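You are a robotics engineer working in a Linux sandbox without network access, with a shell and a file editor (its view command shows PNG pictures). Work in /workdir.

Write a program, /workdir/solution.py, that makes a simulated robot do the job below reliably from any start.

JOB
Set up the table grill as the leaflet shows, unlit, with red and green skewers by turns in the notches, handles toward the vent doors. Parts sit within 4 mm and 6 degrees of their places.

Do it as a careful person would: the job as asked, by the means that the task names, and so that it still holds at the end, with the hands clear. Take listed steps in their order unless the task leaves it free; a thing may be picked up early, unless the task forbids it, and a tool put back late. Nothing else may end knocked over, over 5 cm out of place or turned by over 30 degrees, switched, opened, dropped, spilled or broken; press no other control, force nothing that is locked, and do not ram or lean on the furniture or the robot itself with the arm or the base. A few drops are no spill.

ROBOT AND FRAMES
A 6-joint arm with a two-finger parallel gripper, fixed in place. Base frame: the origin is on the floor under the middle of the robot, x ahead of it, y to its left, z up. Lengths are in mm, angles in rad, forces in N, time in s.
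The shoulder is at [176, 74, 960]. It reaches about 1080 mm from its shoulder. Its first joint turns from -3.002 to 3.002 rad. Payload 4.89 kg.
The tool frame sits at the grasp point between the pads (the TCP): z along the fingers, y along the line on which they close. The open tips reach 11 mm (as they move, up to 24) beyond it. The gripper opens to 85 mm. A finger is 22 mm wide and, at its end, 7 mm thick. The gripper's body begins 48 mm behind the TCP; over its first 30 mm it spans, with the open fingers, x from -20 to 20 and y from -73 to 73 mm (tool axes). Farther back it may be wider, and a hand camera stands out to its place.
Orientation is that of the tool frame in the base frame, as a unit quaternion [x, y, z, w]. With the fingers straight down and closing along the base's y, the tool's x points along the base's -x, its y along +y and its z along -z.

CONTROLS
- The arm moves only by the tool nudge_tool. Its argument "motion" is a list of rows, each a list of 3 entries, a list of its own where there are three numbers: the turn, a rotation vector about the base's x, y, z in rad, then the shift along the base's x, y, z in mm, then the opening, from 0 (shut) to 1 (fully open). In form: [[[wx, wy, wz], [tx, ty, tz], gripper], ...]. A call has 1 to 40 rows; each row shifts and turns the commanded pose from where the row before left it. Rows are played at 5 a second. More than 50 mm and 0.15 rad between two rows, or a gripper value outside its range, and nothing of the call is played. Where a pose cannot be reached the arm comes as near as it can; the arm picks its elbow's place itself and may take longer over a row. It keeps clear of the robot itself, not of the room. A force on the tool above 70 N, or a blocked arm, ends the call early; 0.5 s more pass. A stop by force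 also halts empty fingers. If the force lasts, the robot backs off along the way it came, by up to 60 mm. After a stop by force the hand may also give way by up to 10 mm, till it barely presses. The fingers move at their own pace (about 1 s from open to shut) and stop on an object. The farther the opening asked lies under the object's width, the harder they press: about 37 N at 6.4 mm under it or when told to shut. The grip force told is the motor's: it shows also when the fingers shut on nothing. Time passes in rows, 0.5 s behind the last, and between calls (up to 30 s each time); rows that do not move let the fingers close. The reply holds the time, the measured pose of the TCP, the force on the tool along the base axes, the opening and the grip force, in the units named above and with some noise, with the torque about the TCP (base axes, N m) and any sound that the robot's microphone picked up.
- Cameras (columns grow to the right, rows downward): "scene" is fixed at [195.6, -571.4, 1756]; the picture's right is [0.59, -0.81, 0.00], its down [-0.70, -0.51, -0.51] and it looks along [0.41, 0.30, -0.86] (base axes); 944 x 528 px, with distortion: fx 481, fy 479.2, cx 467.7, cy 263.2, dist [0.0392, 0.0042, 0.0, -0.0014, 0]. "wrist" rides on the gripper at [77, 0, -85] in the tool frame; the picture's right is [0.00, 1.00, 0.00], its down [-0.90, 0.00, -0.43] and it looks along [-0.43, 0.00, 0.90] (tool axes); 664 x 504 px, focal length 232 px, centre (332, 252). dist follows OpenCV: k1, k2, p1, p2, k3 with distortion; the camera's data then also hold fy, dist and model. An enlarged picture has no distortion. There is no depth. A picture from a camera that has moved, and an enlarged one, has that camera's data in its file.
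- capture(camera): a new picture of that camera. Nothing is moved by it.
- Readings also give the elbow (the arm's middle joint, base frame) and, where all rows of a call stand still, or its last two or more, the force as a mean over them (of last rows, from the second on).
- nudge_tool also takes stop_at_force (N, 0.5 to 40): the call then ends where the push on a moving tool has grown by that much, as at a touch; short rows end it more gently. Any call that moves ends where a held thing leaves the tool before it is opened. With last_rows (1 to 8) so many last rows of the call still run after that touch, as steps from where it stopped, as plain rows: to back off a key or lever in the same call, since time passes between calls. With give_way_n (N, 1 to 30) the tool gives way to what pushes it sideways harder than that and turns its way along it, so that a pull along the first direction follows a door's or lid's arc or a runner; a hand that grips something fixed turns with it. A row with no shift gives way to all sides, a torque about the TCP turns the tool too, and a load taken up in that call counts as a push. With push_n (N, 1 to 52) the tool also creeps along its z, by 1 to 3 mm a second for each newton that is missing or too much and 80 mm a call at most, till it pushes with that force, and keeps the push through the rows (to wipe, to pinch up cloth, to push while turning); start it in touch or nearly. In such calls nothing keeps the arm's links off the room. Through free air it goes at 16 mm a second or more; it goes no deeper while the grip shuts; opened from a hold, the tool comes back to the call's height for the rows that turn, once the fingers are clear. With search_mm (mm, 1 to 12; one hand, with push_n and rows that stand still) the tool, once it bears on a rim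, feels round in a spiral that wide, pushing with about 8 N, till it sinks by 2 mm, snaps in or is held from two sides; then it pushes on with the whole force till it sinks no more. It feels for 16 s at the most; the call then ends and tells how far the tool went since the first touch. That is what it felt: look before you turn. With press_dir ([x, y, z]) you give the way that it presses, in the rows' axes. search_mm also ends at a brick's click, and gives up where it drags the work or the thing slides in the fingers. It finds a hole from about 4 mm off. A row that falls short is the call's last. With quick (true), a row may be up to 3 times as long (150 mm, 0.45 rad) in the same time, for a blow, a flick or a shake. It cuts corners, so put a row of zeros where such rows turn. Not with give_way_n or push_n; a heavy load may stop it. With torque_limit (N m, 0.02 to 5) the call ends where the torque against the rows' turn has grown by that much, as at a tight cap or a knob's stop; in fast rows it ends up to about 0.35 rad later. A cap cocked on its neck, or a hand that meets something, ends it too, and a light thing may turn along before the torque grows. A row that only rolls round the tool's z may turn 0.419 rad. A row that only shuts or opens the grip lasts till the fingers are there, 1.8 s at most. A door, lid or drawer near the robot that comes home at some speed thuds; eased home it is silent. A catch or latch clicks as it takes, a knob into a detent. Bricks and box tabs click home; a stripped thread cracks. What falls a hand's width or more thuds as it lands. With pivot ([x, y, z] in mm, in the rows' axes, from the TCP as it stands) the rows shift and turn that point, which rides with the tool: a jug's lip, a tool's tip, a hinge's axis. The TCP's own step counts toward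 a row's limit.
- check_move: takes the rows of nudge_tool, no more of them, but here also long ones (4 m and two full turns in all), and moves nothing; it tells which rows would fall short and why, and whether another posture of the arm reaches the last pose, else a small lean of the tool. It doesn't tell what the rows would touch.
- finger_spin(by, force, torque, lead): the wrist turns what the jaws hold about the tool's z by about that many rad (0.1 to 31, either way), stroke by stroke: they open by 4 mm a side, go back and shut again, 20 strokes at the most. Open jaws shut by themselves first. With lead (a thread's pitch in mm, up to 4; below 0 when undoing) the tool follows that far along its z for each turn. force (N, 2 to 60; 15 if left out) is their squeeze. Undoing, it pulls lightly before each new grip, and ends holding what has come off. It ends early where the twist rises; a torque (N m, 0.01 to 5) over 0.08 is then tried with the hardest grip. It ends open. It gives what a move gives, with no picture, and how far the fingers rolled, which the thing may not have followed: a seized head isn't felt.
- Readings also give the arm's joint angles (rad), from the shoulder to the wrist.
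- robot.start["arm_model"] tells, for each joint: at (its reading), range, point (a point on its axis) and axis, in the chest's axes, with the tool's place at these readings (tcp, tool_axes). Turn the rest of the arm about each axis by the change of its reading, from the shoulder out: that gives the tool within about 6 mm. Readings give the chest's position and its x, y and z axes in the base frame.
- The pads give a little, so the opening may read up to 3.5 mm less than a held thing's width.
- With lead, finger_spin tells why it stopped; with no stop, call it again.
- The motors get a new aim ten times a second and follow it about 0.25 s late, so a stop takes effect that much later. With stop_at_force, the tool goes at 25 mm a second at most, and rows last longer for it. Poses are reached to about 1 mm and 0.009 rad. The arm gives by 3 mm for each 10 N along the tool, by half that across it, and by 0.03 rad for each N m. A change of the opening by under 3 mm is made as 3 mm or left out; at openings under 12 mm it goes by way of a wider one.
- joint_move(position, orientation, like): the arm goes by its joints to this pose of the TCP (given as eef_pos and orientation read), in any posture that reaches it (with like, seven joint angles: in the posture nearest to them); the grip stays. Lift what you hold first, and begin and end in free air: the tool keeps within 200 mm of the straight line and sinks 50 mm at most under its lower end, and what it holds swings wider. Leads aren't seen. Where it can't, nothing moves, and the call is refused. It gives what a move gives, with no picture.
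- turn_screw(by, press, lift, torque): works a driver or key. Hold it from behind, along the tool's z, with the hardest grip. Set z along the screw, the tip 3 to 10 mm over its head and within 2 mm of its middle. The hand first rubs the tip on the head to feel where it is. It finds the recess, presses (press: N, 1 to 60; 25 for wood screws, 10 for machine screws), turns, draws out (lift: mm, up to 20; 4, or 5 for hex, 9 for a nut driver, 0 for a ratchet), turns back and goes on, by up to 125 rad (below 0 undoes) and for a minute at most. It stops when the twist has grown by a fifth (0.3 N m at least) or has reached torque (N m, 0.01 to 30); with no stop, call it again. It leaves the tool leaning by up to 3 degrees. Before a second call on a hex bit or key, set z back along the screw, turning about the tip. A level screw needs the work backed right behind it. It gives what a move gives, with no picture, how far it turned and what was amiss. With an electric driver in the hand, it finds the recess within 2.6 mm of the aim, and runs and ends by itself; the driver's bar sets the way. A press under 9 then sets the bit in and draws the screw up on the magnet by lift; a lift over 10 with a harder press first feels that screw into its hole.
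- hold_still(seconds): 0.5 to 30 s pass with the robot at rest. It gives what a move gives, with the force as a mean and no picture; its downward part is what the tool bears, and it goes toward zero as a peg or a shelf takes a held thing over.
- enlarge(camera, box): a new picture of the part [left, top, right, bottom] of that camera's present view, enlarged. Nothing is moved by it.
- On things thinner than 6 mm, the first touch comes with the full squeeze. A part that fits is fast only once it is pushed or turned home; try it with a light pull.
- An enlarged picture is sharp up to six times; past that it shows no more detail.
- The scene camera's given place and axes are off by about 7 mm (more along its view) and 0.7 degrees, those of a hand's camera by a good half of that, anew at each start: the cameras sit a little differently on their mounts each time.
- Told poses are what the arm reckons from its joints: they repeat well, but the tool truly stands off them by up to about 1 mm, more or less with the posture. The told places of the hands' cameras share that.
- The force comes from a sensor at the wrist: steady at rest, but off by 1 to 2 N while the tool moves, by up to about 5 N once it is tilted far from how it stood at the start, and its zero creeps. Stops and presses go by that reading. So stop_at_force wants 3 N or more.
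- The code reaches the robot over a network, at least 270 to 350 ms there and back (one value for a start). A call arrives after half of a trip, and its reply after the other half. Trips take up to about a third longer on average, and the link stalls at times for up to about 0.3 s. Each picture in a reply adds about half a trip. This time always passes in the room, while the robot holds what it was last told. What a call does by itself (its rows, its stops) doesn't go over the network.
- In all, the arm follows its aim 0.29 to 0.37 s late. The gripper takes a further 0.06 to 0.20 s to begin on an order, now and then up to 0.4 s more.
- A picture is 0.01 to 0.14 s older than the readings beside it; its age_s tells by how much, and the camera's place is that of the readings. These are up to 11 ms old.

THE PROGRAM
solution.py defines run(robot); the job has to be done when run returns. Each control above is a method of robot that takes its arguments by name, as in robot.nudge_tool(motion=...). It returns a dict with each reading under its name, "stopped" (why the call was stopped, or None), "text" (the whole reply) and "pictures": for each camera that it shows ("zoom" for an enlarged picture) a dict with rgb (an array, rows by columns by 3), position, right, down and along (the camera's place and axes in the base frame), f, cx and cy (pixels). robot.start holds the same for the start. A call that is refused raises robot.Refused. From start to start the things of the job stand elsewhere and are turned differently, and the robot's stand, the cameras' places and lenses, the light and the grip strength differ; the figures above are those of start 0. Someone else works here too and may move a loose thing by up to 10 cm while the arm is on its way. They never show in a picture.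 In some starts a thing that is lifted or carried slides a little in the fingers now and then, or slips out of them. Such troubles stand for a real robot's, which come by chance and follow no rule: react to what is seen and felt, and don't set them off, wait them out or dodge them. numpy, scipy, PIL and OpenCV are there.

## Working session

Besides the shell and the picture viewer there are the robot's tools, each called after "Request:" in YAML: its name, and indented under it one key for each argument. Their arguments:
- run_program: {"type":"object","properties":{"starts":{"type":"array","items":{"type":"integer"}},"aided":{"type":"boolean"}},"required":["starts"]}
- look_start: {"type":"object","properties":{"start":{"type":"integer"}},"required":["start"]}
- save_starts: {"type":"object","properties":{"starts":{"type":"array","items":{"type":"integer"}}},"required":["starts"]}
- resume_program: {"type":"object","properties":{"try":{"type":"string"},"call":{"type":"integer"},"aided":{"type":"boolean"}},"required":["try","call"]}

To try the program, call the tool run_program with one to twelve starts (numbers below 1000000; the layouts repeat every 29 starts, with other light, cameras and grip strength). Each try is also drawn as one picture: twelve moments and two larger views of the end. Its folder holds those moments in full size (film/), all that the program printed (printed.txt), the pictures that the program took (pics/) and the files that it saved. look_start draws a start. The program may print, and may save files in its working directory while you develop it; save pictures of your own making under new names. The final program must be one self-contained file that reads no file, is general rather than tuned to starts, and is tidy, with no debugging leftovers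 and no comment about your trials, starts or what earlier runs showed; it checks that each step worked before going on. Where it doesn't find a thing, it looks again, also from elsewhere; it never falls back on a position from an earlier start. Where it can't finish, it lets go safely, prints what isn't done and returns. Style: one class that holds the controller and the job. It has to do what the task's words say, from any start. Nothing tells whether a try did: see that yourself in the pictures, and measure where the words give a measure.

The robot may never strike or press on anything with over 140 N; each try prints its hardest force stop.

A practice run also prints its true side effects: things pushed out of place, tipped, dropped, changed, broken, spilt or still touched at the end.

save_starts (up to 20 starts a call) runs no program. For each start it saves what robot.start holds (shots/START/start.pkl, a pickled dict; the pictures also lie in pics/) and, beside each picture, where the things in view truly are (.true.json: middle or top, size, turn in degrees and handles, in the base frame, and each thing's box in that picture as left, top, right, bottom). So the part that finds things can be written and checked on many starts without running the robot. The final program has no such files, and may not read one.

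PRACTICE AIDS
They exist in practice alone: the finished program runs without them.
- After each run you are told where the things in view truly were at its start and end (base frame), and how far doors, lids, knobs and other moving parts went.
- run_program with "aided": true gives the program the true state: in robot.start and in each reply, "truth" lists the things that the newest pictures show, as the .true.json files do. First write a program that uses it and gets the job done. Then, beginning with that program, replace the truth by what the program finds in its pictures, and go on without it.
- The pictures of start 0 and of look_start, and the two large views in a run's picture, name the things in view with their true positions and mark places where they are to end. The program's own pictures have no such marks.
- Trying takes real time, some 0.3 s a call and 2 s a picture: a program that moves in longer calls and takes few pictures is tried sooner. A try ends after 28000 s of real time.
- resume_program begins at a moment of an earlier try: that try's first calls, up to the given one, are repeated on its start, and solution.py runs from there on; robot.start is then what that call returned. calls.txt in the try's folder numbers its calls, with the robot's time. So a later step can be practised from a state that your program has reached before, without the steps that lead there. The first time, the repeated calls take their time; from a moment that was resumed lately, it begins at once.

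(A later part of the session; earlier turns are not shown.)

```bash
cd /workdir && sed -n 1,400p src/c_job.py
```

```text
# ---------------------------------------------------------------- the job

CRUISE, SKIM = RIM + 42, 75.0
WORKPLACE = (-570, 540, -270, 270)
HIDEOUTS = [Record(middle=(-340, -140, 25), outlooks=((-50, 30, 280), (0, 45, 280), (50, 30, 280)),
                   area=(-440, -240, -200, -80), floors=(0,)),
            Record(middle=(0, 0, 80), outlooks=((-60, 15, 300), (0, 0, 300), (60, 15, 300)),
                   area=(-190, 190, -130, 150), floors=(0, 55, 82, RIM, RIM + 12))]
NUDGES = [(0, 0), (0, -0.8), (0, 0.8), (0.8, 0), (-0.8, 0)]
GOES = 12


class GrillJob:
    """Controls the arm and works through the leaflet. A setback raises RuntimeError and the step starts anew."""

    def __init__(self, robot):
        self.robot = robot
        start = robot.start
        self.shoulder = np.array(start["chest position"], float) + start["arm_model"]["point"][0]
        self.swing = [-2.9, 2.9]
        self.lens = make_view(start["pictures"]["wrist"])
        self.mount, self.biases = np.eye(4), [np.zeros(3)]
        self.opening = FULL_OPENING
        self.grill = self.held = None
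        self.grill_moved = False
        self.things, self.failed, self.doubts = [], [], []
        self.side = 0
        self.note(start)

    # ------------------------------------------------------------ moving

    def note(self, reply):
        self.reading = np.array(reply["eef_pos"], float)
        self.tool = pose(Rotation.from_quat(reply["orientation"]).as_matrix(),
                         self.reading + np.mean(self.biases, axis=0))
        self.width, self.squeeze = reply["gripper_width"], reply["gripper_force"]
        return reply.get("stopped")

    def rows(self, start, path, pace):
        """Rows along a path of poses, pace mm long at the most."""
        rows = []
        for a, b in zip([start, *path], path):
            turned, moved = spin(a, b), b[:3, 3] - a[:3, 3]
            count = int(max(norm(turned) / 0.14, norm(moved) / pace)) + 1
            rows += [[(turned / count).tolist(), (moved / count).tolist(), self.opening / FULL_OPENING]] * count
        return rows

    def play(self, rows, **options):
        """Plays rows; tells why they were stopped, if they were."""
        for first in range(0, len(rows), 40):
            stopped = self.note(self.robot.nudge_tool(motion=rows[first:first + 40], **options))
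            if self.held and (self.width < self.held.grip.width - 5 or self.squeeze < 1):
                kind, self.held = self.held.thing.kind, None
                raise RuntimeError(f"the {kind} slipped out of the fingers")
            if stopped:
                return stopped
        return None

    def move(self, *path, pace=45.0):
        stopped = self.play(self.rows(self.tool, [*path, path[-1]], pace))
        if not stopped and apart(self.tool, path[-1])[0] > 3:
            stopped = self.play(self.rows(self.tool, [path[-1]] * 2, pace))
        if stopped or apart(self.tool, path[-1])[0] > 8:
            raise RuntimeError(f"the arm didn't get there ({stopped})")

    def set_jaws(self, opening):
        self.opening = float(np.clip(opening, 0, FULL_OPENING))
        self.play(self.rows(self.tool, [self.tool] * 2, 1))

    def settle(self, goal, tolerance, point=(0, 0, 0)):
        """Moves to a pose near by, until a point of the tool frame is that close to its place."""
        for _ in range(5):
            miss = carry(goal, point) - carry(self.tool, point)
            if norm(miss[:2]) < tolerance and abs(miss[2]) < 1.5 and apart(goal, self.tool)[1] < 0.6 * tolerance:
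                return
            self.move(goal, pace=20)

    def lower(self, *legs, force=6.0):
        """Goes straight down by legs of (mm, mm a row) until it touches; tells whether it did."""
        rows = [row for depth, pace in legs if abs(depth) > 0.2
                for row in self.rows(self.tool, [raised(self.tool, -depth)], pace)]
        return bool(self.play(rows, stop_at_force=force))

    def headroom(self, points):
        """How far points must rise to pass over the loose parts and, where they are near it, the grill."""
        if self.grill is None:
            return 0.0
        x, y, z = carry(inv(self.grill), points).T
        beside = np.hypot(np.maximum(np.abs(x) - 140, 0), np.maximum(np.abs(y - 10) - 130, 0))
        return (np.interp(beside, (40, 110), (CRUISE, SKIM)) - z).max()

    def route(self, start, goal, held=None):
        """Poses that lead over everything from start to goal, or None."""
        hand = hand_model(round(held.grip.width if held else FULL_OPENING))
        loads = [(hand, np.eye(4))] + ([(held.thing.shape, held.frame)] if held else [])
        points = np.vstack([carry(frame, np.vstack([body.corners, body.skin[::8]])) for body, frame in loads])
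        tall = [thing for thing in self.things if thing.kind == "leaflet"]
        for extra, way in itertools.product((0, 70), crossings(start, goal)):
            way = [raised(p, max(0, extra + self.headroom(carry(p, points)))) for p in way]
            if all(self.wrist_room(p) > 0 for p in way[1:]) and \
                    all(self.gap(body, p @ frame, tall) > 12 for p in way[1::2] for body, frame in loads):
                return way
        return None

    def travel(self, goal):
        """Goes up, across and down to a pose."""
        legs = [self.route(self.tool, goal, self.held)]
        if legs[0] is None and self.grill is not None:
            hub = self.grill @ shift(0, -60, CRUISE + 90) @ turn("z", 90) @ DOWN
            legs = [self.route(self.tool, hub, self.held), self.route(hub, goal, self.held)]
        if None in legs:
            raise RuntimeError("no way leads there")
        way = [p for leg in legs for p in leg]
        spills = self.held is not None and self.held.thing.kind == "glaze pot"
        self.move(way[0], *way, way[-1], goal, pace=20 if spills else 42)

    # ------------------------------------------------------------ room to move

    def measure_swing(self):
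        """Asks, without moving, how far the first joint can turn before the arm meets the robot's own stand."""
        pan, axis = self.robot.start["joint angles"][0], shift(*self.shoulder)
        for end, limit in enumerate(self.swing):
            turns = np.linspace(0, limit - pan, 40)
            path = [axis @ turn("z", np.degrees(angle)) @ inv(axis) @ self.tool for angle in turns[1:]]
            reply = self.robot.check_move(motion=self.rows(self.tool, path, 200))
            first_short = re.search(r"\d+", reply.get("would fall short") or "")
            if first_short:
                self.swing[end] = pan + 0.97 * turns[int(first_short.group()) - 1]

    def arm(self, tool):
        return posture(tool, self.shoulder, self.swing)

    def gap(self, body, frame, things):
        """The least distance between a body at this pose and the things, up to 15 mm."""
        least = 15.0
        for thing in things:
            if least > 0:
                least = distance(body, thing.shape, inv(thing.frame) @ frame, least)
        return least

    def wrist_room(self, tool):
        """How far the wrist stays from the table, the grill and the leaflet; below 0 out of reach."""
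        arm = self.arm(tool)
        if arm is None or self.grill is None:
            return -1.0 if arm is None else np.inf
        return min([arm.joints[:, 2].min() - self.grill[2, 3]] + [
            depths(thing.shape.solid, carry(inv(thing.frame), arm.joints)).min()
            for thing in self.things if thing.kind in ("grill", "leaflet")]) - WRIST_RADIUS - 10

    def room(self, tool, opening, things):
        """How far the hand and the wrist stay from the table and the things; below 0 out of reach."""
        hand, wrist = hand_model(round(opening)), self.wrist_room(tool)
        if wrist < 0:
            return wrist
        above_table = carry(tool, hand.corners)[:, 2].min() - self.grill[2, 3] + MAT_THICKNESS
        return min(wrist, above_table, self.gap(hand, tool, things))

    def parts(self):
        return [thing for thing in self.things if thing.kind in GRIPS]

    def others(self, *left_out):
        return [thing for thing in self.things if not any(thing is other for other in left_out)]

    def missing(self):
        """For each kind, how many parts have no known place."""
        return {kind: sum(s.kind == kind for s in STEPS) - sum(t.kind == kind for t in self.things) for kind in GRIPS}

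    # ------------------------------------------------------------ looking

    def photo(self, points):
        """A picture of the hand camera, enlarged to these points."""
        size = np.array(self.lens.rgb.shape[1::-1], float)
        self.lens.camera = self.tool @ CAMERA @ self.mount
        pixels = np.clip(project(self.lens, points), 0, size)
        half = size / 2 * np.clip(((np.ptp(pixels, axis=0) + 24) / size).max(), 0.2, 1)
        middle = np.clip((pixels.min(0) + pixels.max(0)) / 2, half, size - half)
        if half[0] > 0.45 * size[0]:
            picture = self.robot.capture(camera="wrist")["pictures"]["wrist"]
        else:
            box = np.r_[middle - half, middle + half].round().astype(int).tolist()
            picture = self.robot.enlarge(camera="wrist", box=box)["pictures"]["zoom"]
        view = make_view(picture, self.mount, self.width)
        self.biases = [*self.biases[-7:], view.tool[:3, 3] - self.reading]
        self.tool = view.tool.copy()
        return view

    def look(self, target, radius, away, side=0, zenith=15):
        """Looks at a place from the robot's side, or so many degrees round from it."""
        toward = heading(self.shoulder - target) + side
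        choices = itertools.product((0, -15, 15, -30, 30, -60, 60), (0, 12, -12, 24, 36), (1, 0.85, 1.2))
        for round_by, more, scale in sorted(choices, key=lambda c: abs(c[0]) / 3 + abs(c[1]) + 60 * abs(c[2] - 1)):
            eye = shift(*target) @ turn("z", toward + round_by) @ turn("y", zenith + more) @ shift(z=away * scale)
            tool = eye @ turn("z", -90) @ turn("x", 180) @ inv(CAMERA)
            if self.arm(raised(tool, 10)) and all(max(apart(tool, other)) > 50 for other in self.failed) and (
                    self.grill is None or self.room(tool, FULL_OPENING, self.things) > 14):
                self.failed.append(tool)
                self.travel(tool)
                self.failed.pop()
                if self.opening < FULL_OPENING:
                    self.set_jaws(FULL_OPENING)
                return self.photo(carry(eye, block(-radius, radius, -radius, radius, 0, 0) - away * scale * UP))
        raise RuntimeError("found no place to look from")

    def look_round(self, grill, outlooks, radius=150, middle=(0, 0, 80)):
        """Looks from outlooks of (degrees round from the grill's front, degrees from above, distance)."""
        target = carry(grill, middle)
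        front = heading(-grill[:3, 1]) - heading(self.shoulder - target)
        return [self.look(target, radius, away, front + side, zenith) for side, zenith, away in outlooks]

    def covers(self, *left_out):
        return [(thing.shape.solid, thing.frame, 0.3) for thing in self.others(*left_out) if thing.kind != "leaflet"]

    def record(self, kind, frame):
        return Record(kind=kind, shape=MODELS[kind], frame=frame, step=None, sure=False, score=1.0)

    def find_grill(self):
        """Finds the grill from afar, looking again from elsewhere while that fails."""
        picture = self.robot.start["pictures"]["scene"]
        for attempt in range(4):
            chart = make_chart([make_view(picture)], np.eye(4), (0, 1100, -1000, 1000), 6)
            guess = sweep(MODELS["rim"], chart, attempt // 2 + 1, (710, 750, 790))[-1].frame
            target = np.r_[guess[:2, 3], 860]
            if self.measure_grill(target):
                return
            self.look(carry(turn("z", (-45, 45)[attempt % 2]), target), 260, 400)
            picture = self.robot.capture(camera="scene")["pictures"]["scene"]
        raise RuntimeError("didn't find the grill")

    def measure_grill(self, target):
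        """Fits the grill near a place, and the hand camera's mount with it; tells whether it is there."""
        views = [self.look(target, 260, 400, side, 20) for side in (-35, 35)]
        chart = make_chart(views, shift(*target[:2]), (-120, 120, -120, 120), 4, margin=160)
        grill = sweep(MODELS["rim"], chart, 1, range(674, 830, 8))[0].frame
        grill = refine(MODELS["rim"], grill, views, [], (9, 9, 9, 1e-3, 1e-3, 5), (9, 6, 4, 3))
        views += self.look_round(grill, ((75, 25, 300), (0, 55, 270), (-75, 25, 300), (0, 0, 300)))
        grill, mount = calibrate(views, grill, self.mount, (9, 9, 7, 5, 4, 3, 2, 1.5, 1, 1))
        if agreement(MODELS["grill"], grill, views[2:], []) < 0.5:
            return False
        placed = [thing for thing in self.things if thing.step]
        for thing in placed:
            thing.frame = grill @ inv(self.grill) @ thing.frame
        self.grill, self.mount, self.things = grill, mount, [self.record("grill", grill), *placed]
        return True

    def sight_grill(self, views, covers):
        """Where the grill stands as seen from these views, which takes out the arm's own error."""
        return refine(MODELS["grill"], self.grill, views, covers, (1, 1, 0.4, 0.03, 0.03, 0.25), (2.5, 1.5, 1, 1))

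    def outlines(self):
        return [(thing.shape.bodies, thing.frame) for thing in self.things if thing.kind in ("grill", "leaflet")]

    def survey(self):
        """Looks the whole workplace over and finds what is not yet in its seat."""
        self.take_stock([self.look(carry(self.grill, (x, -10, 0)), 290, 430, self.side, zenith)
                         for x, zenith in ((380, 4), (170, 22), (-40, 4), (-250, 22), (-400, 10))])

    def take_stock(self, views):
        self.things = [thing for thing in self.things if thing.step or thing.kind not in GRIPS]
        for kind, area in (("mat", (-120, 120, -120, 120)), ("leaflet", (-450, 450, 170, 450))):
            if not any(thing.kind == kind for thing in self.things):
                chart = make_chart(views, self.grill, area, 6, self.outlines(), 480)
                frame = sweep(MODELS[kind], chart, 1)[0].frame
                frame = refine(MODELS[kind], frame, views, self.covers(), (9, 9, 0.1, 0.01, 0.01, 3), (12, 8, 5, 3, 2))
                self.things.append(self.record(kind, frame))
        chart = make_chart(views, self.grill, WORKPLACE, 2.5, self.outlines())
        for thing in self.detect(chart, self.missing(), (0, -MAT_THICKNESS), self.parts(), 0.3 if self.side else 0.42):
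            thing.sure = self.level(thing) and thing.score > 0.5
            self.things.append(thing)

    def search(self, kind, hideout):
        """Looks for lost parts of a kind where the survey shows little: in the doors' stands or at the grill."""
        views = self.look_round(self.grill, hideout.outlooks, 200, hideout.middle)
        chart = make_chart(views, self.grill, hideout.area, 2.5)
        known = [thing for thing in self.things if thing.kind == kind]
        for thing in self.detect(chart, {kind: self.missing()[kind]}, hideout.floors, known, 0.36 if self.side else 0.45):
            x, _, z = carry(inv(self.grill) @ thing.frame, thing.shape.corners).T
            if z.min() < 25 or np.abs(x).min() < 125:
                self.things.append(thing)

    def detect(self, chart, wanted, floors, known, least):
        """Up to so many things of each kind that the chart shows besides the known ones, the surest first."""
        def best(limit):
            found = []
            for thing in sorted(guesses, key=lambda guess: -guess.score):
                if thing.score > limit and sum(other.kind == thing.kind for other in found) < wanted[thing.kind] \
                        and not any(overlap(thing, other) for other in known + found):
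                    found.append(thing)
            return found

        guesses, covers = [], self.covers()
        for kind in [kind for kind in MODELS if wanted.get(kind)]:
            shape = MODELS[kind]
            for guess in sweep(shape, chart, wanted[kind] + 2, floors, 2 + len(shape.rests), known + best(0.62)):
                frame = refine(shape, guess.frame, chart.views, covers, (4, 4, 5, 8, 8, 6), (5, 3, 2, 1.5, 1))
                thing = self.record(kind, frame)
                thing.score = guess.score ** 0.25 * self.merit(shape, frame, chart.views, covers) ** 0.75
                thing.score *= self.footing(thing)
                guesses.append(thing)
        return best(least)

    def level(self, thing):
        """Lays a thing's pose flat on the board if it is all but so; tells whether it is."""
        shape = thing.shape
        frame = max((thing.frame @ twin for twin in shape.twins), key=lambda twin: twin[2, 2] - 1e-3 * twin[0, 0])
        thing.frame, rest = frame, shape.rests[0]
        flat = shift(*frame[:2, 3], self.grill[2, 3]) @ turn("z", heading(frame[:3, 0])) @ rest
        if thing.kind == "vent door" or norm(carry(flat, shape.corners) - carry(frame, shape.corners), axis=1).max() > 5:
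            return False
        thing.frame = flat
        return True

    def merit(self, shape, frame, views, covers):
        """The pictures' agreement with a pose, less where the thing would reach into the table.
        A rail is taken for upturned only if no notches show on its top."""
        sunk = self.grill[2, 3] - MAT_THICKNESS - carry(frame, shape.corners)[:, 2].min()
        score = agreement(shape, frame, views, covers) * np.interp(sunk, (2, 8), (1, 0.3))
        if shape is not MODELS["rail"] or abs(frame[2, 2]) < 0.7:
            return score
        if frame[2, 2] < 0:
            return 0.78 * score
        return score * np.interp(agreement(MODELS["notches"], frame, views, covers), (0, 0.15), (0.55, 1))

    def footing(self, thing):
        """1 for a thing that rests on something, less if it would hover or reach into the grill."""
        height = carry(thing.frame, thing.shape.corners)[:, 2].min() - self.grill[2, 3] + MAT_THICKNESS
        hover = min(height, self.gap(thing.shape, thing.frame, self.things))
        clash = -self.gap(thing.shape, thing.frame, self.things[:1])
        return np.interp(max(hover, clash), (5, 9), (1, 0.4))

    def fits(self, thing, views, starts, spread, axes=None):
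        """Fits from several start poses, the first of which is the likeliest; the best comes first."""
        covers = self.covers(thing)
        fits = [self.record(thing.kind, refine(thing.shape, start, views, covers, spread, axes=axes)) for start in starts]
        for fit in fits:
            fit.score = self.merit(thing.shape, fit.frame, views, covers)
        return sorted(fits, key=lambda fit: -fit.score - 0.04 * (fit is fits[0]))

    def locate(self, thing):
        """Fits a thing anew from two sides, and gives those views; forgets it if it isn't there."""
        shape = thing.shape
        for _ in range(3):
            middle = carry(thing.frame, shape.middle)
            views = [self.look(middle, shape.radius + 45, 150 + shape.radius, self.side + side, 25) for side in (-45, 45)]
            self.things = self.others(thing)
            taken = [other for other in self.parts() if other.kind == thing.kind or not other.step]
            x, y, _ = carry(inv(self.grill), middle)
            chart = make_chart(views, self.grill, (x - 110, x + 110, y - 110, y + 110), 2.0)
            floors = {0, -MAT_THICKNESS, max(0, round(carry(inv(self.grill) @ thing.frame, shape.corners)[:, 2].min()))}
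            starts = [thing.frame] + [guess.frame for guess in sweep(shape, chart, 3, floors, 10, taken)]
            fits = [fit for fit in self.fits(thing, views, starts, (4, 4, 4, 8, 8, 6))
                    if fit.score * self.footing(fit) > 0.36
                    and not any(overlap(fit, other) for other in taken if other.kind == thing.kind)]
            if not fits:
                raise RuntimeError(f"the {thing.kind} isn't where it was")
            best = next((fit for fit in fits if fit.score > 0.45 and overlap(fit, thing)), fits[0])
            thing.frame, thing.score = best.frame, best.score
            self.things.append(thing)
            if norm(carry(thing.frame, shape.middle) - middle) < 20:
                break
        self.level(thing)
        thing.sure = True
        return views

    def seated(self, thing, step, views, most=2.8):
        """Whether the pictures show a thing within so many mm of a step's seat, and turned as little."""
        grill = self.sight_grill(views, self.covers())
        seat = nearest_twin(thing.shape, grill @ step.seat, thing.frame)
        starts = [seat] + [seat @ shift(*5.0 * side * way) for way in np.eye(3)[:2] for side in SIDES]
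        lean = 2 if step.kind == "vent door" else 0.1
        fit = self.fits(thing, views, starts, (3, 3, 0.1 + lean / 4, lean, 0.1, 3), pose(grill[:3, :3], seat[:3, 3]))[0]
        if len(views) > 1:
            fit = self.fits(thing, views, [fit.frame, raised(seat, 5), thing.frame], (2, 2, 1, 1, 1, 2))[0]
        mm, degrees = offset(thing.shape, fit.frame, seat)
        thing.frame, thing.score = self.grill @ inv(grill) @ fit.frame, fit.score
        thing.step = step if fit.score > 0.3 and mm < most and degrees < most + 1.8 else None
        return thing.step is not None

    # ------------------------------------------------------------ planning

    def leeway(self, tool, width, things, margins, heights):
        """The opening that leaves the most room on the way up from a pose, and that room."""
        best = Record(room=0.0, opening=None)
        for margin in margins:
            opening, room = min(width + 2 * margin, FULL_OPENING), max(margin, 2.0)
            for height in heights:
                if room > best.room:
                    room = min(room, self.room(raised(tool, height), opening, things))
            if room > best.room:
                best = Record(room=room, opening=opening)
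        return best

    def strain(self, tool, height):
        """The cost of a pose from which the tool must be able to rise so far."""
        arm = self.arm(tool)
        if arm is None or self.arm(raised(tool, height)) is None or slant(-tool[:3, 2]) > 72:
            return np.inf
        return 0.25 * abs(arm.roll) + 3 * max(0.0, abs(arm.roll) - 2.6) + 5 * max(0.0, abs(arm.bend - 1.5) - 0.9)
```

```bash
cd /workdir && sed -n 400,800p src/c_job.py
```

```text
    def plan(self, thing, grips, goals, others):
        """The cheapest grip that takes a thing and lets it go at one of the goals, or None."""
        @functools.lru_cache(maxsize=None)
        def entry(index):
            grip = grips[index]
            tool = thing.frame @ grip.taken
            way = self.leeway(tool, grip.width, others, (10, 7, 4.5, 3), (0, 12, 30, 60))
            if way.room > 1:
                hand = hand_model(round(way.opening))
                way.room = min(way.room, self.room(tool, grip.width, others) + 1,
                               *(1.6 * self.gap(hand, raised(tool, height), [thing]) for height in (0, 10, 20, 35)))
            return way

        options = []
        for index, grip in enumerate(grips):
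            tool = thing.frame @ grip.taken
            price = grip.cost + self.strain(tool, 80)
            price += sum(2 / (1 + max(apart(tool, other)) / 10) for other in self.failed)
            if price < np.inf:
                options += [(price + goal.cost + self.strain(goal.frame @ grip.held, goal.rise), index, goal)
                            for goal in goals]
        best = Record(cost=1e9, squeeze=0.0, grip=None)
        for price, index, goal in sorted(options, key=lambda option: option[0]):
            if price + 0.6 + 0.8 * best.squeeze > best.cost:
                break
            grip, way_in = grips[index], entry(index)
            for lift in goal.lifts if way_in.room > 1.2 else ():
                if price + 5 / way_in.room + 0.8 * best.squeeze > best.cost:
                    break
                way_out = self.leeway(raised(goal.frame @ grip.held, lift), grip.width, others, goal.margins, (0, 12, 35))
                squeeze = 5 / max(way_out.room, 1e-3) + 0.25 * lift
                cost = price + 5 / way_in.room + squeeze
                if way_out.room > 1.2 and cost < best.cost and goal.usable() and self.route(
                        thing.frame @ grip.taken, goal.frame @ grip.held, self.hold(thing, grip)):
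                    best = Record(cost=cost, squeeze=squeeze, thing=thing, grip=grip, goal=goal, lift=lift,
                                  entry=way_in, exit=way_out)
        return best if best.grip else None

    def hold(self, thing, grip, opening=None):
        return Record(thing=thing, grip=grip, frame=inv(grip.held), origin=thing.frame, opening=opening)

    def seating(self, thing, step, others, grips=None):
        """A plan that takes a thing to a step's seat, or None. With grips of its own it stays on the ground."""
        goals = [Record(frame=self.grill @ step.seat @ twin, rise=step.mouth + 30, lifts=(0,) if grips else step.lifts,
                        margins=(3, 2) if grips else step.margins, cost=0.0, usable=lambda: True)
                 for twin in thing.shape.twins if twin[2, 2] > 0.99]
        if grips:
            return self.plan(thing, grips, [min(goals, key=lambda goal: apart(goal.frame, thing.frame)[1])], others)
        others = [other for other in others if not (other.step and other.kind == step.kind == "log")]
        return self.plan(thing, GRIPS[thing.kind], goals, others)

    def staging(self, thing, step, others):
        """Plans that lay a thing on a free place from which it can be taken better. A door is turned on its back.
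        An upturned rail is turned on its side, and from there it is stood on the front wall, jutting out."""
        shape, grips, around = thing.shape, GRIPS[thing.kind], range(0, 360, 30)
        standing = [other for other in others if other.kind != "mat"]
        spots = [self.grill @ shift(x, y) for x in (-340, -240, 240, 340) for y in (-120, -25, 70)]
        spots = [spot for spot in spots if self.gap(MODELS["glaze pot"], spot, standing) > 14]

        def offer(spots, yaws, rest, releases, checked=True):
            """Goals for each place: releases are (pose at which it is let go, cost)."""
            goals = []
            for spot in (spot @ turn("z", yaw) for spot in spots for yaw in yaws):
                landed = self.record(thing.kind, spot @ rest)
                if self.gap(shape, raised(landed.frame, 12), others) > 10:
                    usable = functools.cache(functools.partial(self.seating, landed, step, others))
                    goals += [Record(frame=spot @ release, landed=landed.frame, rise=60, lifts=(0,), margins=(5, 3, 2),
                                     cost=cost, usable=usable if checked else lambda: True) for release, cost in releases]
            return goals

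        if thing.kind == "rail" and thing.frame[2, 2] < -0.7:
            goals = [goal for s in SIDES for goal in offer(
                spots, around, shape.rests[s], [(grounded(shape.bodies, turn("x", 138 * s)), 0)], checked=False)]
            return [self.plan(thing, UPTURNED_RAIL_GRIPS, goals, others)]
        if thing.kind == "rail" and thing.frame[2, 2] < 0.7:
            ledges = [self.grill @ shift(112 * s, -65.5, RIM) for s in SIDES]
            releases = [(shift(y=6 * s) @ turn("x", -19 * s) @ shift(y=-6 * s), 0) for s in SIDES]
            return [self.plan(thing, TOPPLED_RAIL_GRIPS, offer(ledges, (0, 180), np.eye(4), releases), others)]
        if thing.kind != "vent door":
            goals = offer(spots, around, shape.rests[0], [(shape.rests[0], 0.5)])
            if thing.kind in ("ash pan", "fire grate"):
                goals += offer([raised(self.grill, RIM)], (90, -90), np.eye(4), [(np.eye(4), 0)])
            return [self.plan(thing, grips, goals, others)]
        plans = []
        leaning = [(shift(0, -27, 0.8) @ turn("x", -lean), (50 - lean) / 15) for lean in (50, 40, 32, 25)]
        for axes, across in zip(QUARTERS, EDGE_GRIPS):
            level, _, rising = (thing.frame @ axes)[2, :3]
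            if abs(level) < 0.62 and rising > -0.4:
                releases = [(release @ inv(axes), cost) for release, cost in [*leaning, (ON_BACK, 2)]]
                goals = offer(spots, around, ON_BACK @ inv(axes), releases)
                goals += offer(spots, (-30, 0, 30), ON_KNOB, [(ON_KNOB, 12)], checked=False)
                plans.append(self.plan(thing, across, goals, others))
        goals = offer(spots, around, ON_BACK, [*leaning, (ON_BACK, 0)])
        return [*plans, self.plan(thing, grips + SQUARE_KNOB_GRIPS, goals, others)]

    def shoving(self, thing, step, others):
        """A stroke of the fingers that moves a thing, on or toward the board, to where it can be taken; or None."""
        def outside(frame):
            mat = next(other for other in others if other.kind == "mat")
            return (np.abs(carry(inv(mat.frame) @ frame, thing.shape.middle)) - mat.shape.half)[:2].max()

        strokes = []
        for stroke in sweeps(thing) if "skewer" in thing.kind else pushes(thing, self.grill[2, 3]):
            room = min(self.room(raised(tool, height), PUSHER, others)
                       for tool in stroke.path[::5] for height in (0, 12, 30, 60))
            space = self.gap(thing.shape, raised(stroke.landed, 5), others)
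            if room > 1.5 and space > 2 and outside(stroke.landed) < max(12, outside(thing.frame)):
                stroke.cost += self.strain(stroke.path[0], 80) + self.strain(stroke.path[-1], 80) + 5 / room + 2 / space
                strokes += [stroke] if stroke.cost < np.inf else []
        for stroke in sorted(strokes, key=lambda stroke: stroke.cost)[:30]:
            landed = self.record(thing.kind, stroke.landed)
            plans = [self.seating(landed, step, others)]
            if thing.kind == "vent door":
                plans += self.staging(landed, step, others)
            if any(plan and plan.entry.room > 3 for plan in plans):
                return stroke
        return None

    # ------------------------------------------------------------ handling

    def confirm(self, thing):
        """Checks from where the hand is that a thing still lies as it did."""
        if self.opening < FULL_OPENING:
            self.set_jaws(FULL_OPENING)
        view = self.photo(carry(thing.frame, thing.shape.corners))
        fit = self.fits(thing, [view], [thing.frame], (2.5, 2.5, 0.5, 0.5, 0.5, 2.5))[0]
        if fit.score < 0.3 or offset(thing.shape, fit.frame, thing.frame)[0] > 5:
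            raise RuntimeError(f"the {thing.kind} has moved")
        if thing.kind != "vent door":
            thing.frame = fit.frame

    def descend(self, goal, opening, feel=0.0):
        """Brings the empty fingers straight down to a pose, by touch."""
        self.set_jaws(opening)
        self.settle(raised(goal, 42), 1.0)
        self.lower((self.tool[2, 3] - goal[2, 3], 5), (feel, 1))
        if self.tool[2, 3] > goal[2, 3] + 2.5 or self.squeeze > 1.2 + feel:
            raise RuntimeError("the fingers touched something on their way down")

    def pick(self, thing, plan):
        """Takes a thing and lifts it a little. Food is held just firmly enough."""
        grip, thing.sure = plan.grip, False
        self.failed.append(thing.frame @ grip.taken)
        self.travel(raised(thing.frame @ grip.taken, 65))
        self.confirm(thing)
        self.descend(thing.frame @ grip.taken, plan.entry.opening, grip.feel)
        self.set_jaws(grip.width - (0.8 if grip.gentle else 4))
        while grip.gentle and self.squeeze < 3.2 and self.opening > grip.width - 3:
            self.set_jaws(self.opening - 0.3)
        if not grip.gentle and self.squeeze > 3:
            self.set_jaws(0)
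        if not -5 < self.width - grip.width < 2.5 or self.squeeze < 2:
            self.set_jaws(plan.entry.opening)
            raise RuntimeError(f"the fingers didn't get the {thing.kind}")
        self.failed.pop()
        self.things, self.held = self.others(thing), self.hold(thing, grip, plan.entry.opening)
        self.move(raised(self.tool, 25), pace=9)

    def regard(self, *also):
        """Sees how the thing sits in the fingers, unless they hide it, in a picture that also shows these points."""
        held = self.held
        view = self.photo(np.vstack([carry(self.tool @ held.frame, held.thing.shape.corners), *also]))
        if not held.grip.gentle:
            pads = view.tool @ shift(z=tip_reach(held.grip.width) - 6)
            pads = pads @ turn("y", np.degrees(np.arctan2(-pads[2, 0], -pads[2, 2])))
            spread = (0.6 if held.thing.kind == "log" else 2, 0.3, 2, 0.5, 3, 0.5)
            for swings, least in (((0, -3, 3, -9, 9, -16, 16), 0.45), ((0, -9, 9, -23, 23, -30, 30, -37, 37), 0.25)):
                starts = [pads @ shift(*slide) @ turn("y", degrees) @ inv(pads) @ view.tool @ held.frame
                          for slide in ((0, 0, 0), (0, 0, 5), (-5, 0, 0), (5, 0, 0)) for degrees in swings]
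                fit = self.fits(held.thing, [view], starts, spread, pads)[0]
                if fit.score > least:
                    held.frame = inv(view.tool) @ fit.frame
                    break
        return view

    def aim(self, seat):
        """Where the grill stands as seen from over a seat, with a thing in the hand."""
        views = [self.regard(carry(seat, block(-70, 70, -40, 40, 0, 30)))]
        if views[0].f > 1.2 * self.lens.f:
            views.append(self.photo(carry(self.grill, MODELS["grill"].corners)))
        covers = [(self.held.thing.shape.solid, views[0].tool @ self.held.frame, -1.0), *self.covers()]
        grill = self.sight_grill(views, covers)
        self.grill_moved = agreement(MODELS["grill"], grill, views, covers) < 0.3
        if self.grill_moved:
            raise RuntimeError("the grill isn't where it was")
        return grill

    def insert(self, step, plan):
        """Brings the held thing over its seat, aims by sight and lowers it by touch."""
        local = inv(self.grill) @ plan.goal.frame
        aside = pose(place=self.grill[:3, 1] * step.standoff)
        self.travel(raised(aside @ plan.goal.frame @ inv(self.held.frame), step.mouth + 14))
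        for dx, dy in NUDGES:
            for _ in range(3):
                seat = self.aim(plan.goal.frame) @ shift(dx, dy) @ local
                goal = seat @ inv(self.held.frame)
                above = raised(aside @ goal, step.mouth + 6)
                mm, degrees = apart(self.tool, above)
                self.move(above, pace=20)
                if mm < 3 and degrees < 1 or not step.tight:
                    break
            self.settle(raised(goal, step.mouth + 3), 0.35 if step.tight else 0.6, self.held.frame[:3, 3])
            lowest = (seat @ plan.grip.held)[2, 3] + plan.lift if plan.lift else -np.inf
            end, home = max(goal[2, 3] - 2, lowest), max(goal[2, 3], lowest) + 2.5
            depth = self.tool[2, 3] - end
            first = min(depth, 7) if step.tight else 0
            last = min(depth - first, 5)
            self.lower((first, 1.5), (depth - first - last, 5), (last, 1.5), force=5)
            if step.tight and home <= self.tool[2, 3] < goal[2, 3] + step.mouth - 3:
                self.lower((self.tool[2, 3] - end, 1.5), force=13)
            if self.tool[2, 3] < home:
                return
            self.move(raised(goal, step.mouth + 6), pace=10)
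        raise RuntimeError(f"the {step.kind} doesn't go in")

    def set_down(self, frame):
        """Lays the held thing down by touch. A rail must bear on its edge before it is let go."""
        self.travel(raised(frame @ inv(self.held.frame), 30))
        self.regard()
        self.settle(raised(frame @ inv(self.held.frame), 25), 0.8)
        self.lower((19, 4), (11 if self.held.thing.kind == "rail" else 6, 1.5), force=4)

    def release(self, opening, square=False):
        """Opens the fingers, squares up the thing with a second pinch if asked, and takes them up and away."""
        thing, width = self.held.thing, self.held.grip.width
        thing.frame, thing.sure, self.held = self.tool @ self.held.frame, False, None
        self.things.append(thing)
        self.set_jaws(opening)
        if square:
            self.set_jaws(width - 8)
            self.set_jaws(opening)
        self.retreat()

    def retreat(self):
        """Takes the opened fingers up and away; one that lies under the thing is first drawn out."""
        if self.squeeze > 0.6:
            self.set_jaws(self.opening + 3)
        if abs(self.tool[2, 1]) > 0.55:
            self.move(self.tool @ shift(z=-28), pace=5)
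        self.lower((-18, 5))
        self.move(raised(self.tool, max(45, self.grill[2, 3] + RIM + 30 - self.tool[2, 3])), pace=20)
        self.set_jaws(FULL_OPENING)

    # ------------------------------------------------------------ the steps

    def place(self, thing, step, plan):
        self.pick(thing, plan)
        self.insert(step, plan)
        self.release(plan.exit.opening, square=step.kind == "log")
        self.seated(thing, step, [self.photo(carry(thing.frame, 1.5 * thing.shape.corners))])

    def lay_ready(self, thing, plan):
        self.pick(thing, plan)
        self.set_down(plan.goal.frame)
        self.release(plan.exit.opening)
        thing.frame = plan.goal.landed

    def slide(self, thing, plan):
        """Nips a thing that lies near its seat and slides it there."""
        thing.sure = False
        self.travel(raised(thing.frame @ plan.grip.taken, 65))
        self.descend(thing.frame @ plan.grip.taken, plan.entry.opening)
        self.set_jaws(plan.grip.width - 5)
        for _ in range(3):
            if not self.play(self.rows(self.tool, [plan.goal.frame @ plan.grip.held] * 2, 1.5), stop_at_force=15):
                break
        self.set_jaws(plan.exit.opening)
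        self.retreat()
        thing.frame = plan.goal.frame

    def shove(self, thing, stroke):
        thing.sure = False
        self.travel(raised(stroke.path[0], 65))
        self.descend(stroke.path[0], PUSHER)
        self.play(self.rows(self.tool, stroke.path[1:], 5), stop_at_force=6)
        back = min(stroke.path[:-1], key=lambda tool: abs(apart(tool, self.tool)[0] - 10))
        self.move(raised(back, 1), raised(back, 60), pace=20)
        thing.frame = stroke.landed

    def candidates(self, step, within=np.inf):
        """The loose parts for a step that are so near to its seat, the nearest first."""
        def away(thing):
            return norm(carry(thing.frame, thing.shape.middle) - carry(self.grill @ step.seat, thing.shape.middle))
        return sorted((thing for thing in self.things
                       if thing.kind == step.kind and not thing.step and away(thing) < within), key=away)

    def install(self, step):
        """One go at a step: its part ends in the seat, or ready for the next go."""
        self.recover()
        if self.missing()[step.kind]:
            self.survey()
        for hideout in HIDEOUTS:
            if self.missing()[step.kind]:
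                self.search(step.kind, hideout)
        astray = self.candidates(step, 18)
        loose = astray[:1] or self.candidates(step)
        if not loose:
            raise RuntimeError(f"found no {step.kind}")
        if astray and self.seated(loose[0], step, self.locate(loose[0]), 3.0):
            return
        for thing in loose:
            if not thing.sure:
                self.locate(thing)
            plan = self.seating(thing, step, self.others(thing))
            if plan:
                return self.place(thing, step, plan)
            if step.kind == "log" and abs(thing.frame[2, 3] - (self.grill @ step.seat)[2, 3]) < 4:
                plan = self.seating(thing, step, self.others(thing), LOG_NIPS)
                if plan:
                    return self.slide(thing, plan)
        plans = [plan for thing in loose for plan in self.staging(thing, step, self.others(thing)) if plan]
        if plans:
            plan = min(plans, key=lambda plan: plan.cost)
            return self.lay_ready(plan.thing, plan)
        for thing in loose:
            thing.sure = False
            if carry(inv(self.grill) @ thing.frame, thing.shape.corners)[:, 2].min() < 10:
                self.locate(thing)
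                stroke = self.shoving(thing, step, self.others(thing))
                thing.sure = False
                if stroke:
                    return self.shove(thing, stroke)
        raise RuntimeError(f"found no way to take the {step.kind}")

    def recover(self):
        """Lays a held thing back where it was taken, and measures the grill anew if it has moved."""
        if self.held:
            opening = self.held.opening
            self.set_down(self.held.origin)
            self.release(opening)
        if self.grill_moved:
            if not self.measure_grill(carry(self.grill, (0, 0, RIM))):
                raise RuntimeError("didn't find the grill again")
            self.grill_moved = False

    def done(self, step):
        return any(thing.step is step for thing in self.things)

    def complete(self, steps):
        """Does the steps in their order; tells whether all are done. Every fourth go seeks its part afresh.
        A part that stays a little off is noted."""
        for step in steps:
            for go in range(GOES):
                self.side = (0, 0, -30, 30)[go % 4]
                if not self.done(step):
                    if go and not go % 4 and not self.candidates(step, 18):
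                        self.things = self.others(*self.candidates(step))
                    self.attempt(self.install, step)
            if not self.done(step):
                if self.held or not self.candidates(step, 6):
                    return False
                self.candidates(step)[0].step = step
                self.doubts.append(step)
        return True

    def review(self, steps, outlooks):
        """Looks again at the parts of these steps; those that have left their seats count as loose."""
        views = self.look_round(self.grill, outlooks)
        for thing in self.parts():
            if any(thing.step is step for step in steps):
                self.seated(thing, thing.step, views, 3.3)

    def withdraw(self):
        """Lets go of a held thing where it finds a hold, and takes the hand up and clear."""
        if self.held:
            opening = self.held.opening
            self.lower((self.tool[2, 3] - self.grill[2, 3], 5))
            self.release(opening)
        self.move(raised(self.tool, max(0.0, self.headroom(carry(self.tool, hand_model(85).corners)))))

    def attempt(self, action, *arguments):
        """Runs an action and reports a setback."""
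        try:
            action(*arguments)
        except (RuntimeError, self.robot.Refused) as setback:
            print(f"Setback: {setback}")

    def build(self):
        self.attempt(self.measure_swing)
        self.find_grill()
        if self.complete(BASE + FUEL):
            self.attempt(self.review, FUEL, ((-70, 14, 230), (70, 14, 230)))
            if self.complete(FUEL + TRIM):
                self.attempt(self.review, TRIM, ((70, 25, 270), (0, 50, 250), (-70, 25, 270)))
                self.complete(TRIM)

    def work(self):
        for action in (self.build, self.recover, self.withdraw):
            self.attempt(action)
        left = [step.kind for step in STEPS if not self.done(step) or any(step is doubt for doubt in self.doubts)]
        print("Not in place: " + ", ".join(left) if left else "The grill is set up.")


def run(robot):
    GrillJob(robot).work()
```

```bash
cd /workdir && cat src/dev_base.py tmp/e2.py tmp/mock.py build.sh tmp/ed.py
```

```text
# ======== DEV
import pickle, time, json, traceback
np.set_printoptions(suppress=True,precision=2,linewidth=200)
def six(T): return np.r_[T[:3,3],np.degrees(spin(np.eye(4),T))].round(2)
class Spy:
    def __init__(s,robot):
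        s.robot=robot; s.start=robot.start; s.Refused=robot.Refused; s.n=0; s.truth=robot.start.get('truth'); s.last=robot.start; s.log=[]
    def __getattr__(s,name):
        f=getattr(s.robot,name)
        def call(**kw):
            r=f(**kw); s.n+=1
            if r.get('truth'): s.truth=r['truth']
            if 'eef_pos' in r: s.last=r
            s.log.append((name,kw,{k:v for k,v in r.items() if k!='pictures'}))
            if r.get("stopped") and "as was asked" not in r["stopped"]: say('    [%d] stopped:'%s.n,r['stopped'][:110],r.get('contact_force'),r.get('ft_torque'))
            for l in r['text'].split('\n'):
                if 'sound' in l.lower() or 'heard' in l.lower(): say('    [%d]'%s.n,l)
            return r
        return call
    def save(s): pickle.dump(s.log,open('log.pkl','wb'))
LOG=open('dev.txt','w')
def say(*a): LOG.write(' '.join(map(str,a))+chr(10)); LOG.flush()
SKEW={}
class Dev(GrillJob):
    def G(s,T): return six(inv(s.grill)@T)
    def tag(s): return f"[{s.robot.n} t{s.robot.last.get('clock',0):.0f}]"
    def find_grill(s):
        super().find_grill(); pickle.dump((s.grill,s.mount),open('cal.pkl','wb'))
    def measure_swing(s):
        super().measure_swing(); say('swing',np.round(s.swing,2),[l[2]['text'][:150] for l in s.robot.log])
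    def snap(s):
        pickle.dump(dict(n=s.robot.n,grill=s.grill,mount=s.mount,biases=s.biases,opening=s.opening,things=[(t.kind,t.frame,next((i for i,q in enumerate(STEPS) if q is t.step),None),t.sure) for t in s.things]),open(f'snap{s.robot.n:04d}.pkl','wb'))
    def install(s,step):
        s.snap(); say(s.tag(),'INSTALL',step.kind,six(step.seat)[:2])
        try: return super().install(step)
        except RuntimeError as e: say(s.tag(),'   SETBACK',e); raise
    def take_stock(s,views):
        super().take_stock(views); say(s.tag(),' stock',' '.join(f"{t.kind[:5]}:{t.score:.2f}" for t in s.parts() if not t.step))
    def search(s,kind,h):
        n=len(s.things); super().search(kind,h); say(s.tag(),' search_grill',[(s.G(t.frame),round(t.score,2)) for t in s.things[n:]])
    def locate(s,thing):
        try: return super().locate(thing)
        finally: say(s.tag(),' locate',s.G(thing.frame),round(thing.score,2))
    def shove(s,thing,stroke):
        say(s.tag(),' SHOVE',thing.kind,round(stroke.cost,1),s.G(thing.frame),s.G(stroke.landed),'lean',round(slant(-stroke.path[0][:3,2]))); super().shove(thing,stroke)
    def slide(s,thing,p):
        say(s.tag(),f" slide c{p.cost:.1f} in {p.entry.room:.1f}@{p.entry.opening:.0f} out {p.exit.room:.1f}@{p.exit.opening:.0f}",s.G(thing.frame)); super().slide(thing,p)
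    def insert(s,step,p):
        k=next(i for i,q in enumerate(STEPS) if q is step)
        if k in SKEW: p.goal.frame=s.grill@shift(*SKEW.pop(k))@inv(s.grill)@p.goal.frame; say('   SKEWED',k)
        super().insert(step,p)
    def confirm(s,thing):
        f=thing.frame
        try: super().confirm(thing)
        finally: say(s.tag(),' approach',round(s.lastscore,2),six(inv(f)@thing.frame))
    def pick(s,thing,p):
        a=thing.frame@p.grip.taken; b=p.goal.frame@p.grip.held; f=thing.frame
        say(s.tag(),f" plan c{p.cost:.1f} w{p.grip.width} lean {slant(-a[:3,2]):.0f}/{slant(-b[:3,2]):.0f} roll {posture(a,s.shoulder).roll:.1f}/{posture(b,s.shoulder).roll:.1f} in {p.entry.room:.1f} out {p.exit.room:.1f}@{p.exit.opening:.0f} lift {p.lift} at",s.G(f)[:3])
        super().pick(thing,p); say(s.tag(),' picked width',s.width,'cmd',round(s.opening,1),'N',s.squeeze)
    lastscore=0
    def fits(s,thing,views,starts,spread,axes=None):
        r=super().fits(thing,views,starts,spread,axes); s.lastscore=r[0].score; return r
    def sight_grill(s,views,covers):
        r=super().sight_grill(views,covers); s.gscore=agreement(MODELS['grill'],r,views,covers); return r
    def regard(s,*a):
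        h=s.held.frame; r=super().regard(*a); pads=shift(z=tip_reach(s.held.grip.width)-6)
        if not s.held.grip.gentle: say(s.tag(),' regard',round(s.lastscore,2),'slide',six(inv(pads)@s.held.frame@inv(h)@pads))
        return r
    def aim(s,seat):
        r=super().aim(seat); say(s.tag(),' grill',round(s.gscore,2),s.G(r)[[0,1,2,5]]); return r
    def lower(s,*legs,**k):
        a=s.tool; r=super().lower(*legs,**k)
        if r or s.held: say(s.tag(),' lower',r,round(sum(l[0] for l in legs),1),'went',(s.grill[:3,:3].T@(s.tool[:3,3]-a[:3,3])).round(1),'F',s.robot.last['contact_force'],*(['thing',s.G(s.tool@s.held.frame)] if s.held else []))
        return r
    def seated(s,thing,step,views,*a):
        r=super().seated(thing,step,views,*a); seat=s.grill@step.seat
        say(s.tag(),' seated',thing.kind,len(views),r,round(thing.score,2),six(inv(seat)@nearest_twin(thing.shape,thing.frame,seat))); return r
    def release(s,o,**k):
        super().release(o,**k); s.released=len(s.robot.log)
    def review(s,*a):
        s.snap(); return super().review(*a)
NAMES={'charcoal log':'log','notched rail':'rail','tuna skewer':'red skewer','leek skewer':'green skewer'}
def verdict(spy,j):
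    if not spy.truth: return
    n0=getattr(j,'released',0); spy.capture(camera='scene'); T=[]
    for name,kw,r in spy.log[n0:][::-1]:
        for t in r.get('truth') or []:
            if not any(t['name']==u['name'] and norm(np.array(t['centre'])-u['centre'])<8 for u in T): T.append(t)
    g=[t for t in T if t['name']=='table grill'][0]; out=[]
    d=np.array(g['centre'])-carry(j.grill,(0,25,55)); say('grill error',-d.round(1))
    G=shift(*(d-np.clip(d,-.3,.3)*(1,1,0)))@j.grill; R=[]
    for st in STEPS:
        want=carry(st.seat,MODELS[st.kind].middle)*1
        if st.kind=='log': want[1]=np.sign(want[1])*20
        ts=[(carry(inv(G),t['centre'])-want,t) for t in T if NAMES.get(t['name'],t['name'])==st.kind]
        ts=[p for p in ts if norm(p[0])<18]
        if not ts: out.append(st.kind[:3]+' ?'); continue
        d,t=min(ts,key=lambda p:norm(p[0])); yaw=(t['yaw']-g['yaw']+90)%180-90
        R.append((st.kind,want,d,yaw,t['tilt'])); pickle.dump(R,open('verdict.pkl','wb'))
        out.append(f"{st.kind[:3]} {norm(d):.1f}"+(f"{d.round(1).tolist()}" if norm(d)>2.2 else '')+(f" y{yaw:.0f}" if abs(yaw)>1.5 and st.kind not in('log','glaze pot') else '')+(f" t{t['tilt']}" if t['tilt']%90>3 else ''))
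    say('VERDICT',' | '.join(out))
def print(*a): say('  PRINT',*a)
def run(robot):
    robot=Spy(robot); j=Dev(robot)
    try: j.work()
    except Exception: traceback.print_exc()
    try: verdict(robot,j)
    except Exception: say(traceback.format_exc())
    robot.save()
# offline smoke test of solution.py (dev build) with a kinematic mock and no vision: mock.py RUN S...
import sys,os,pickle,glob,time
os.makedirs('/workdir/tmp/mock',exist_ok=True); os.chdir('/workdir/tmp/mock')
exec(open('/workdir/solution.py').read())
class Mock:
    class Refused(Exception): pass
    def __init__(s,n):
        s.n=n
        s.start=pickle.load(open(f'/workdir/shots/{n%29}/start.pkl','rb')); s.w=85; s.f=0; s.t=0; s.want=None
        s.T=pose(Rotation.from_quat(s.start['orientation']).as_matrix(),s.start['eef_pos'])
    def reply(s): return dict(eef_pos=s.T[:3,3].tolist(),orientation=Rotation.from_matrix(s.T[:3,:3]).as_quat().tolist(),gripper_width=s.w,gripper_force=s.f,contact_force=[0,0,0],stopped=None,text='',clock=s.t)
    def nudge_tool(s,motion,**k):
        assert 1<=len(motion)<=40
        for w,t,g in motion:
            assert norm(w)<=.15 and norm(t)<=50 and 0<=g<=1
            s.T=pose(Rotation.from_rotvec(w).as_matrix()@s.T[:3,:3],s.T[:3,3]+t); s.t+=.2
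        s.w=g*85; s.f=0; s.t+=.9
        if s.want and s.w<s.want: s.w,s.f=s.want,20
        return s.reply()
    def check_move(s,motion):
        assert len(motion)==39; return {"text":"","would fall short":"row 12, 13"} if s.n==28 and motion[0][0][2]<0 else {"text":""}
    def capture(s,camera,**k):
        C=s.T@CAMERA; p=dict(rgb=np.zeros((60,80,3)),f=30,cx=40,cy=30,position=C[:3,3],right=C[:3,0],down=C[:3,1],along=C[:3,2]); s.t+=.6
        return dict(pictures={'wrist':p,'zoom':p},text='')
    enlarge=capture
agreement=lambda *a: .8
refine=lambda shape,start,*a,**k: start
sweep=lambda *a,**k: []
B=Dev if 'Dev' in globals() else GrillJob
class M(B):
    def find_grill(s):
        s.grill,_=pickle.load(open(f'/workdir/runs/{RUN:03d}_start{S}/cal.pkl','rb')); s.things=[s.record('grill',s.grill)]
    def take_stock(s,views):
        if len(s.things)>1: return
        s.things=[]
        for k,f,_,u in pickle.load(open(sorted(glob.glob(f'/workdir/runs/{RUN:03d}_start{S}/snap*.pkl'))[0],'rb'))['things'] if RUN>8 else [(k,f,0,u) for k,f,u in pickle.load(open(f'/workdir/tmp/stock{S}.pkl','rb'))]: s.things.append(s.record(k,f)); s.things[-1].sure=u
    def pick(s,thing,p): R.want=None; s.w=p.grip.width; super().pick(thing,p)
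    def descend(s,*a): super().descend(*a); R.want=getattr(s,'w',None); s.w=None
    def release(s,o,**k): R.want=None; super().release(o,**k)
RUN=int(sys.argv[1])
for S in map(int,sys.argv[2:]):
    R=Mock(S); t=time.time(); j=M(Spy(R) if 'Spy' in globals() else R); j.work(); sys.stdout.write("%s %s %s %s %s %s %s\n"%(S,'done',sum(j.done(s) for s in STEPS),'sim',round(R.t),'cpu',round(time.time()-t)))
#!/bin/bash
# build.sh [dev tail]: joins the sources into solution.py
cd /workdir; cat src/a_models.py src/b_vision.py src/c_job.py > solution.py
if [ -n "$1" ]; then cat src/dev_base.py "$1" >> solution.py; fi
python3 -m py_compile solution.py && wc -l solution.py
def edit(p,*pairs):
    p='/workdir/'+p; s=open(p).read()
    for a,b in pairs:
        assert s.count(a)==1,(a,s.count(a)); s=s.replace(a,b)
    open(p,'w').write(s)
```

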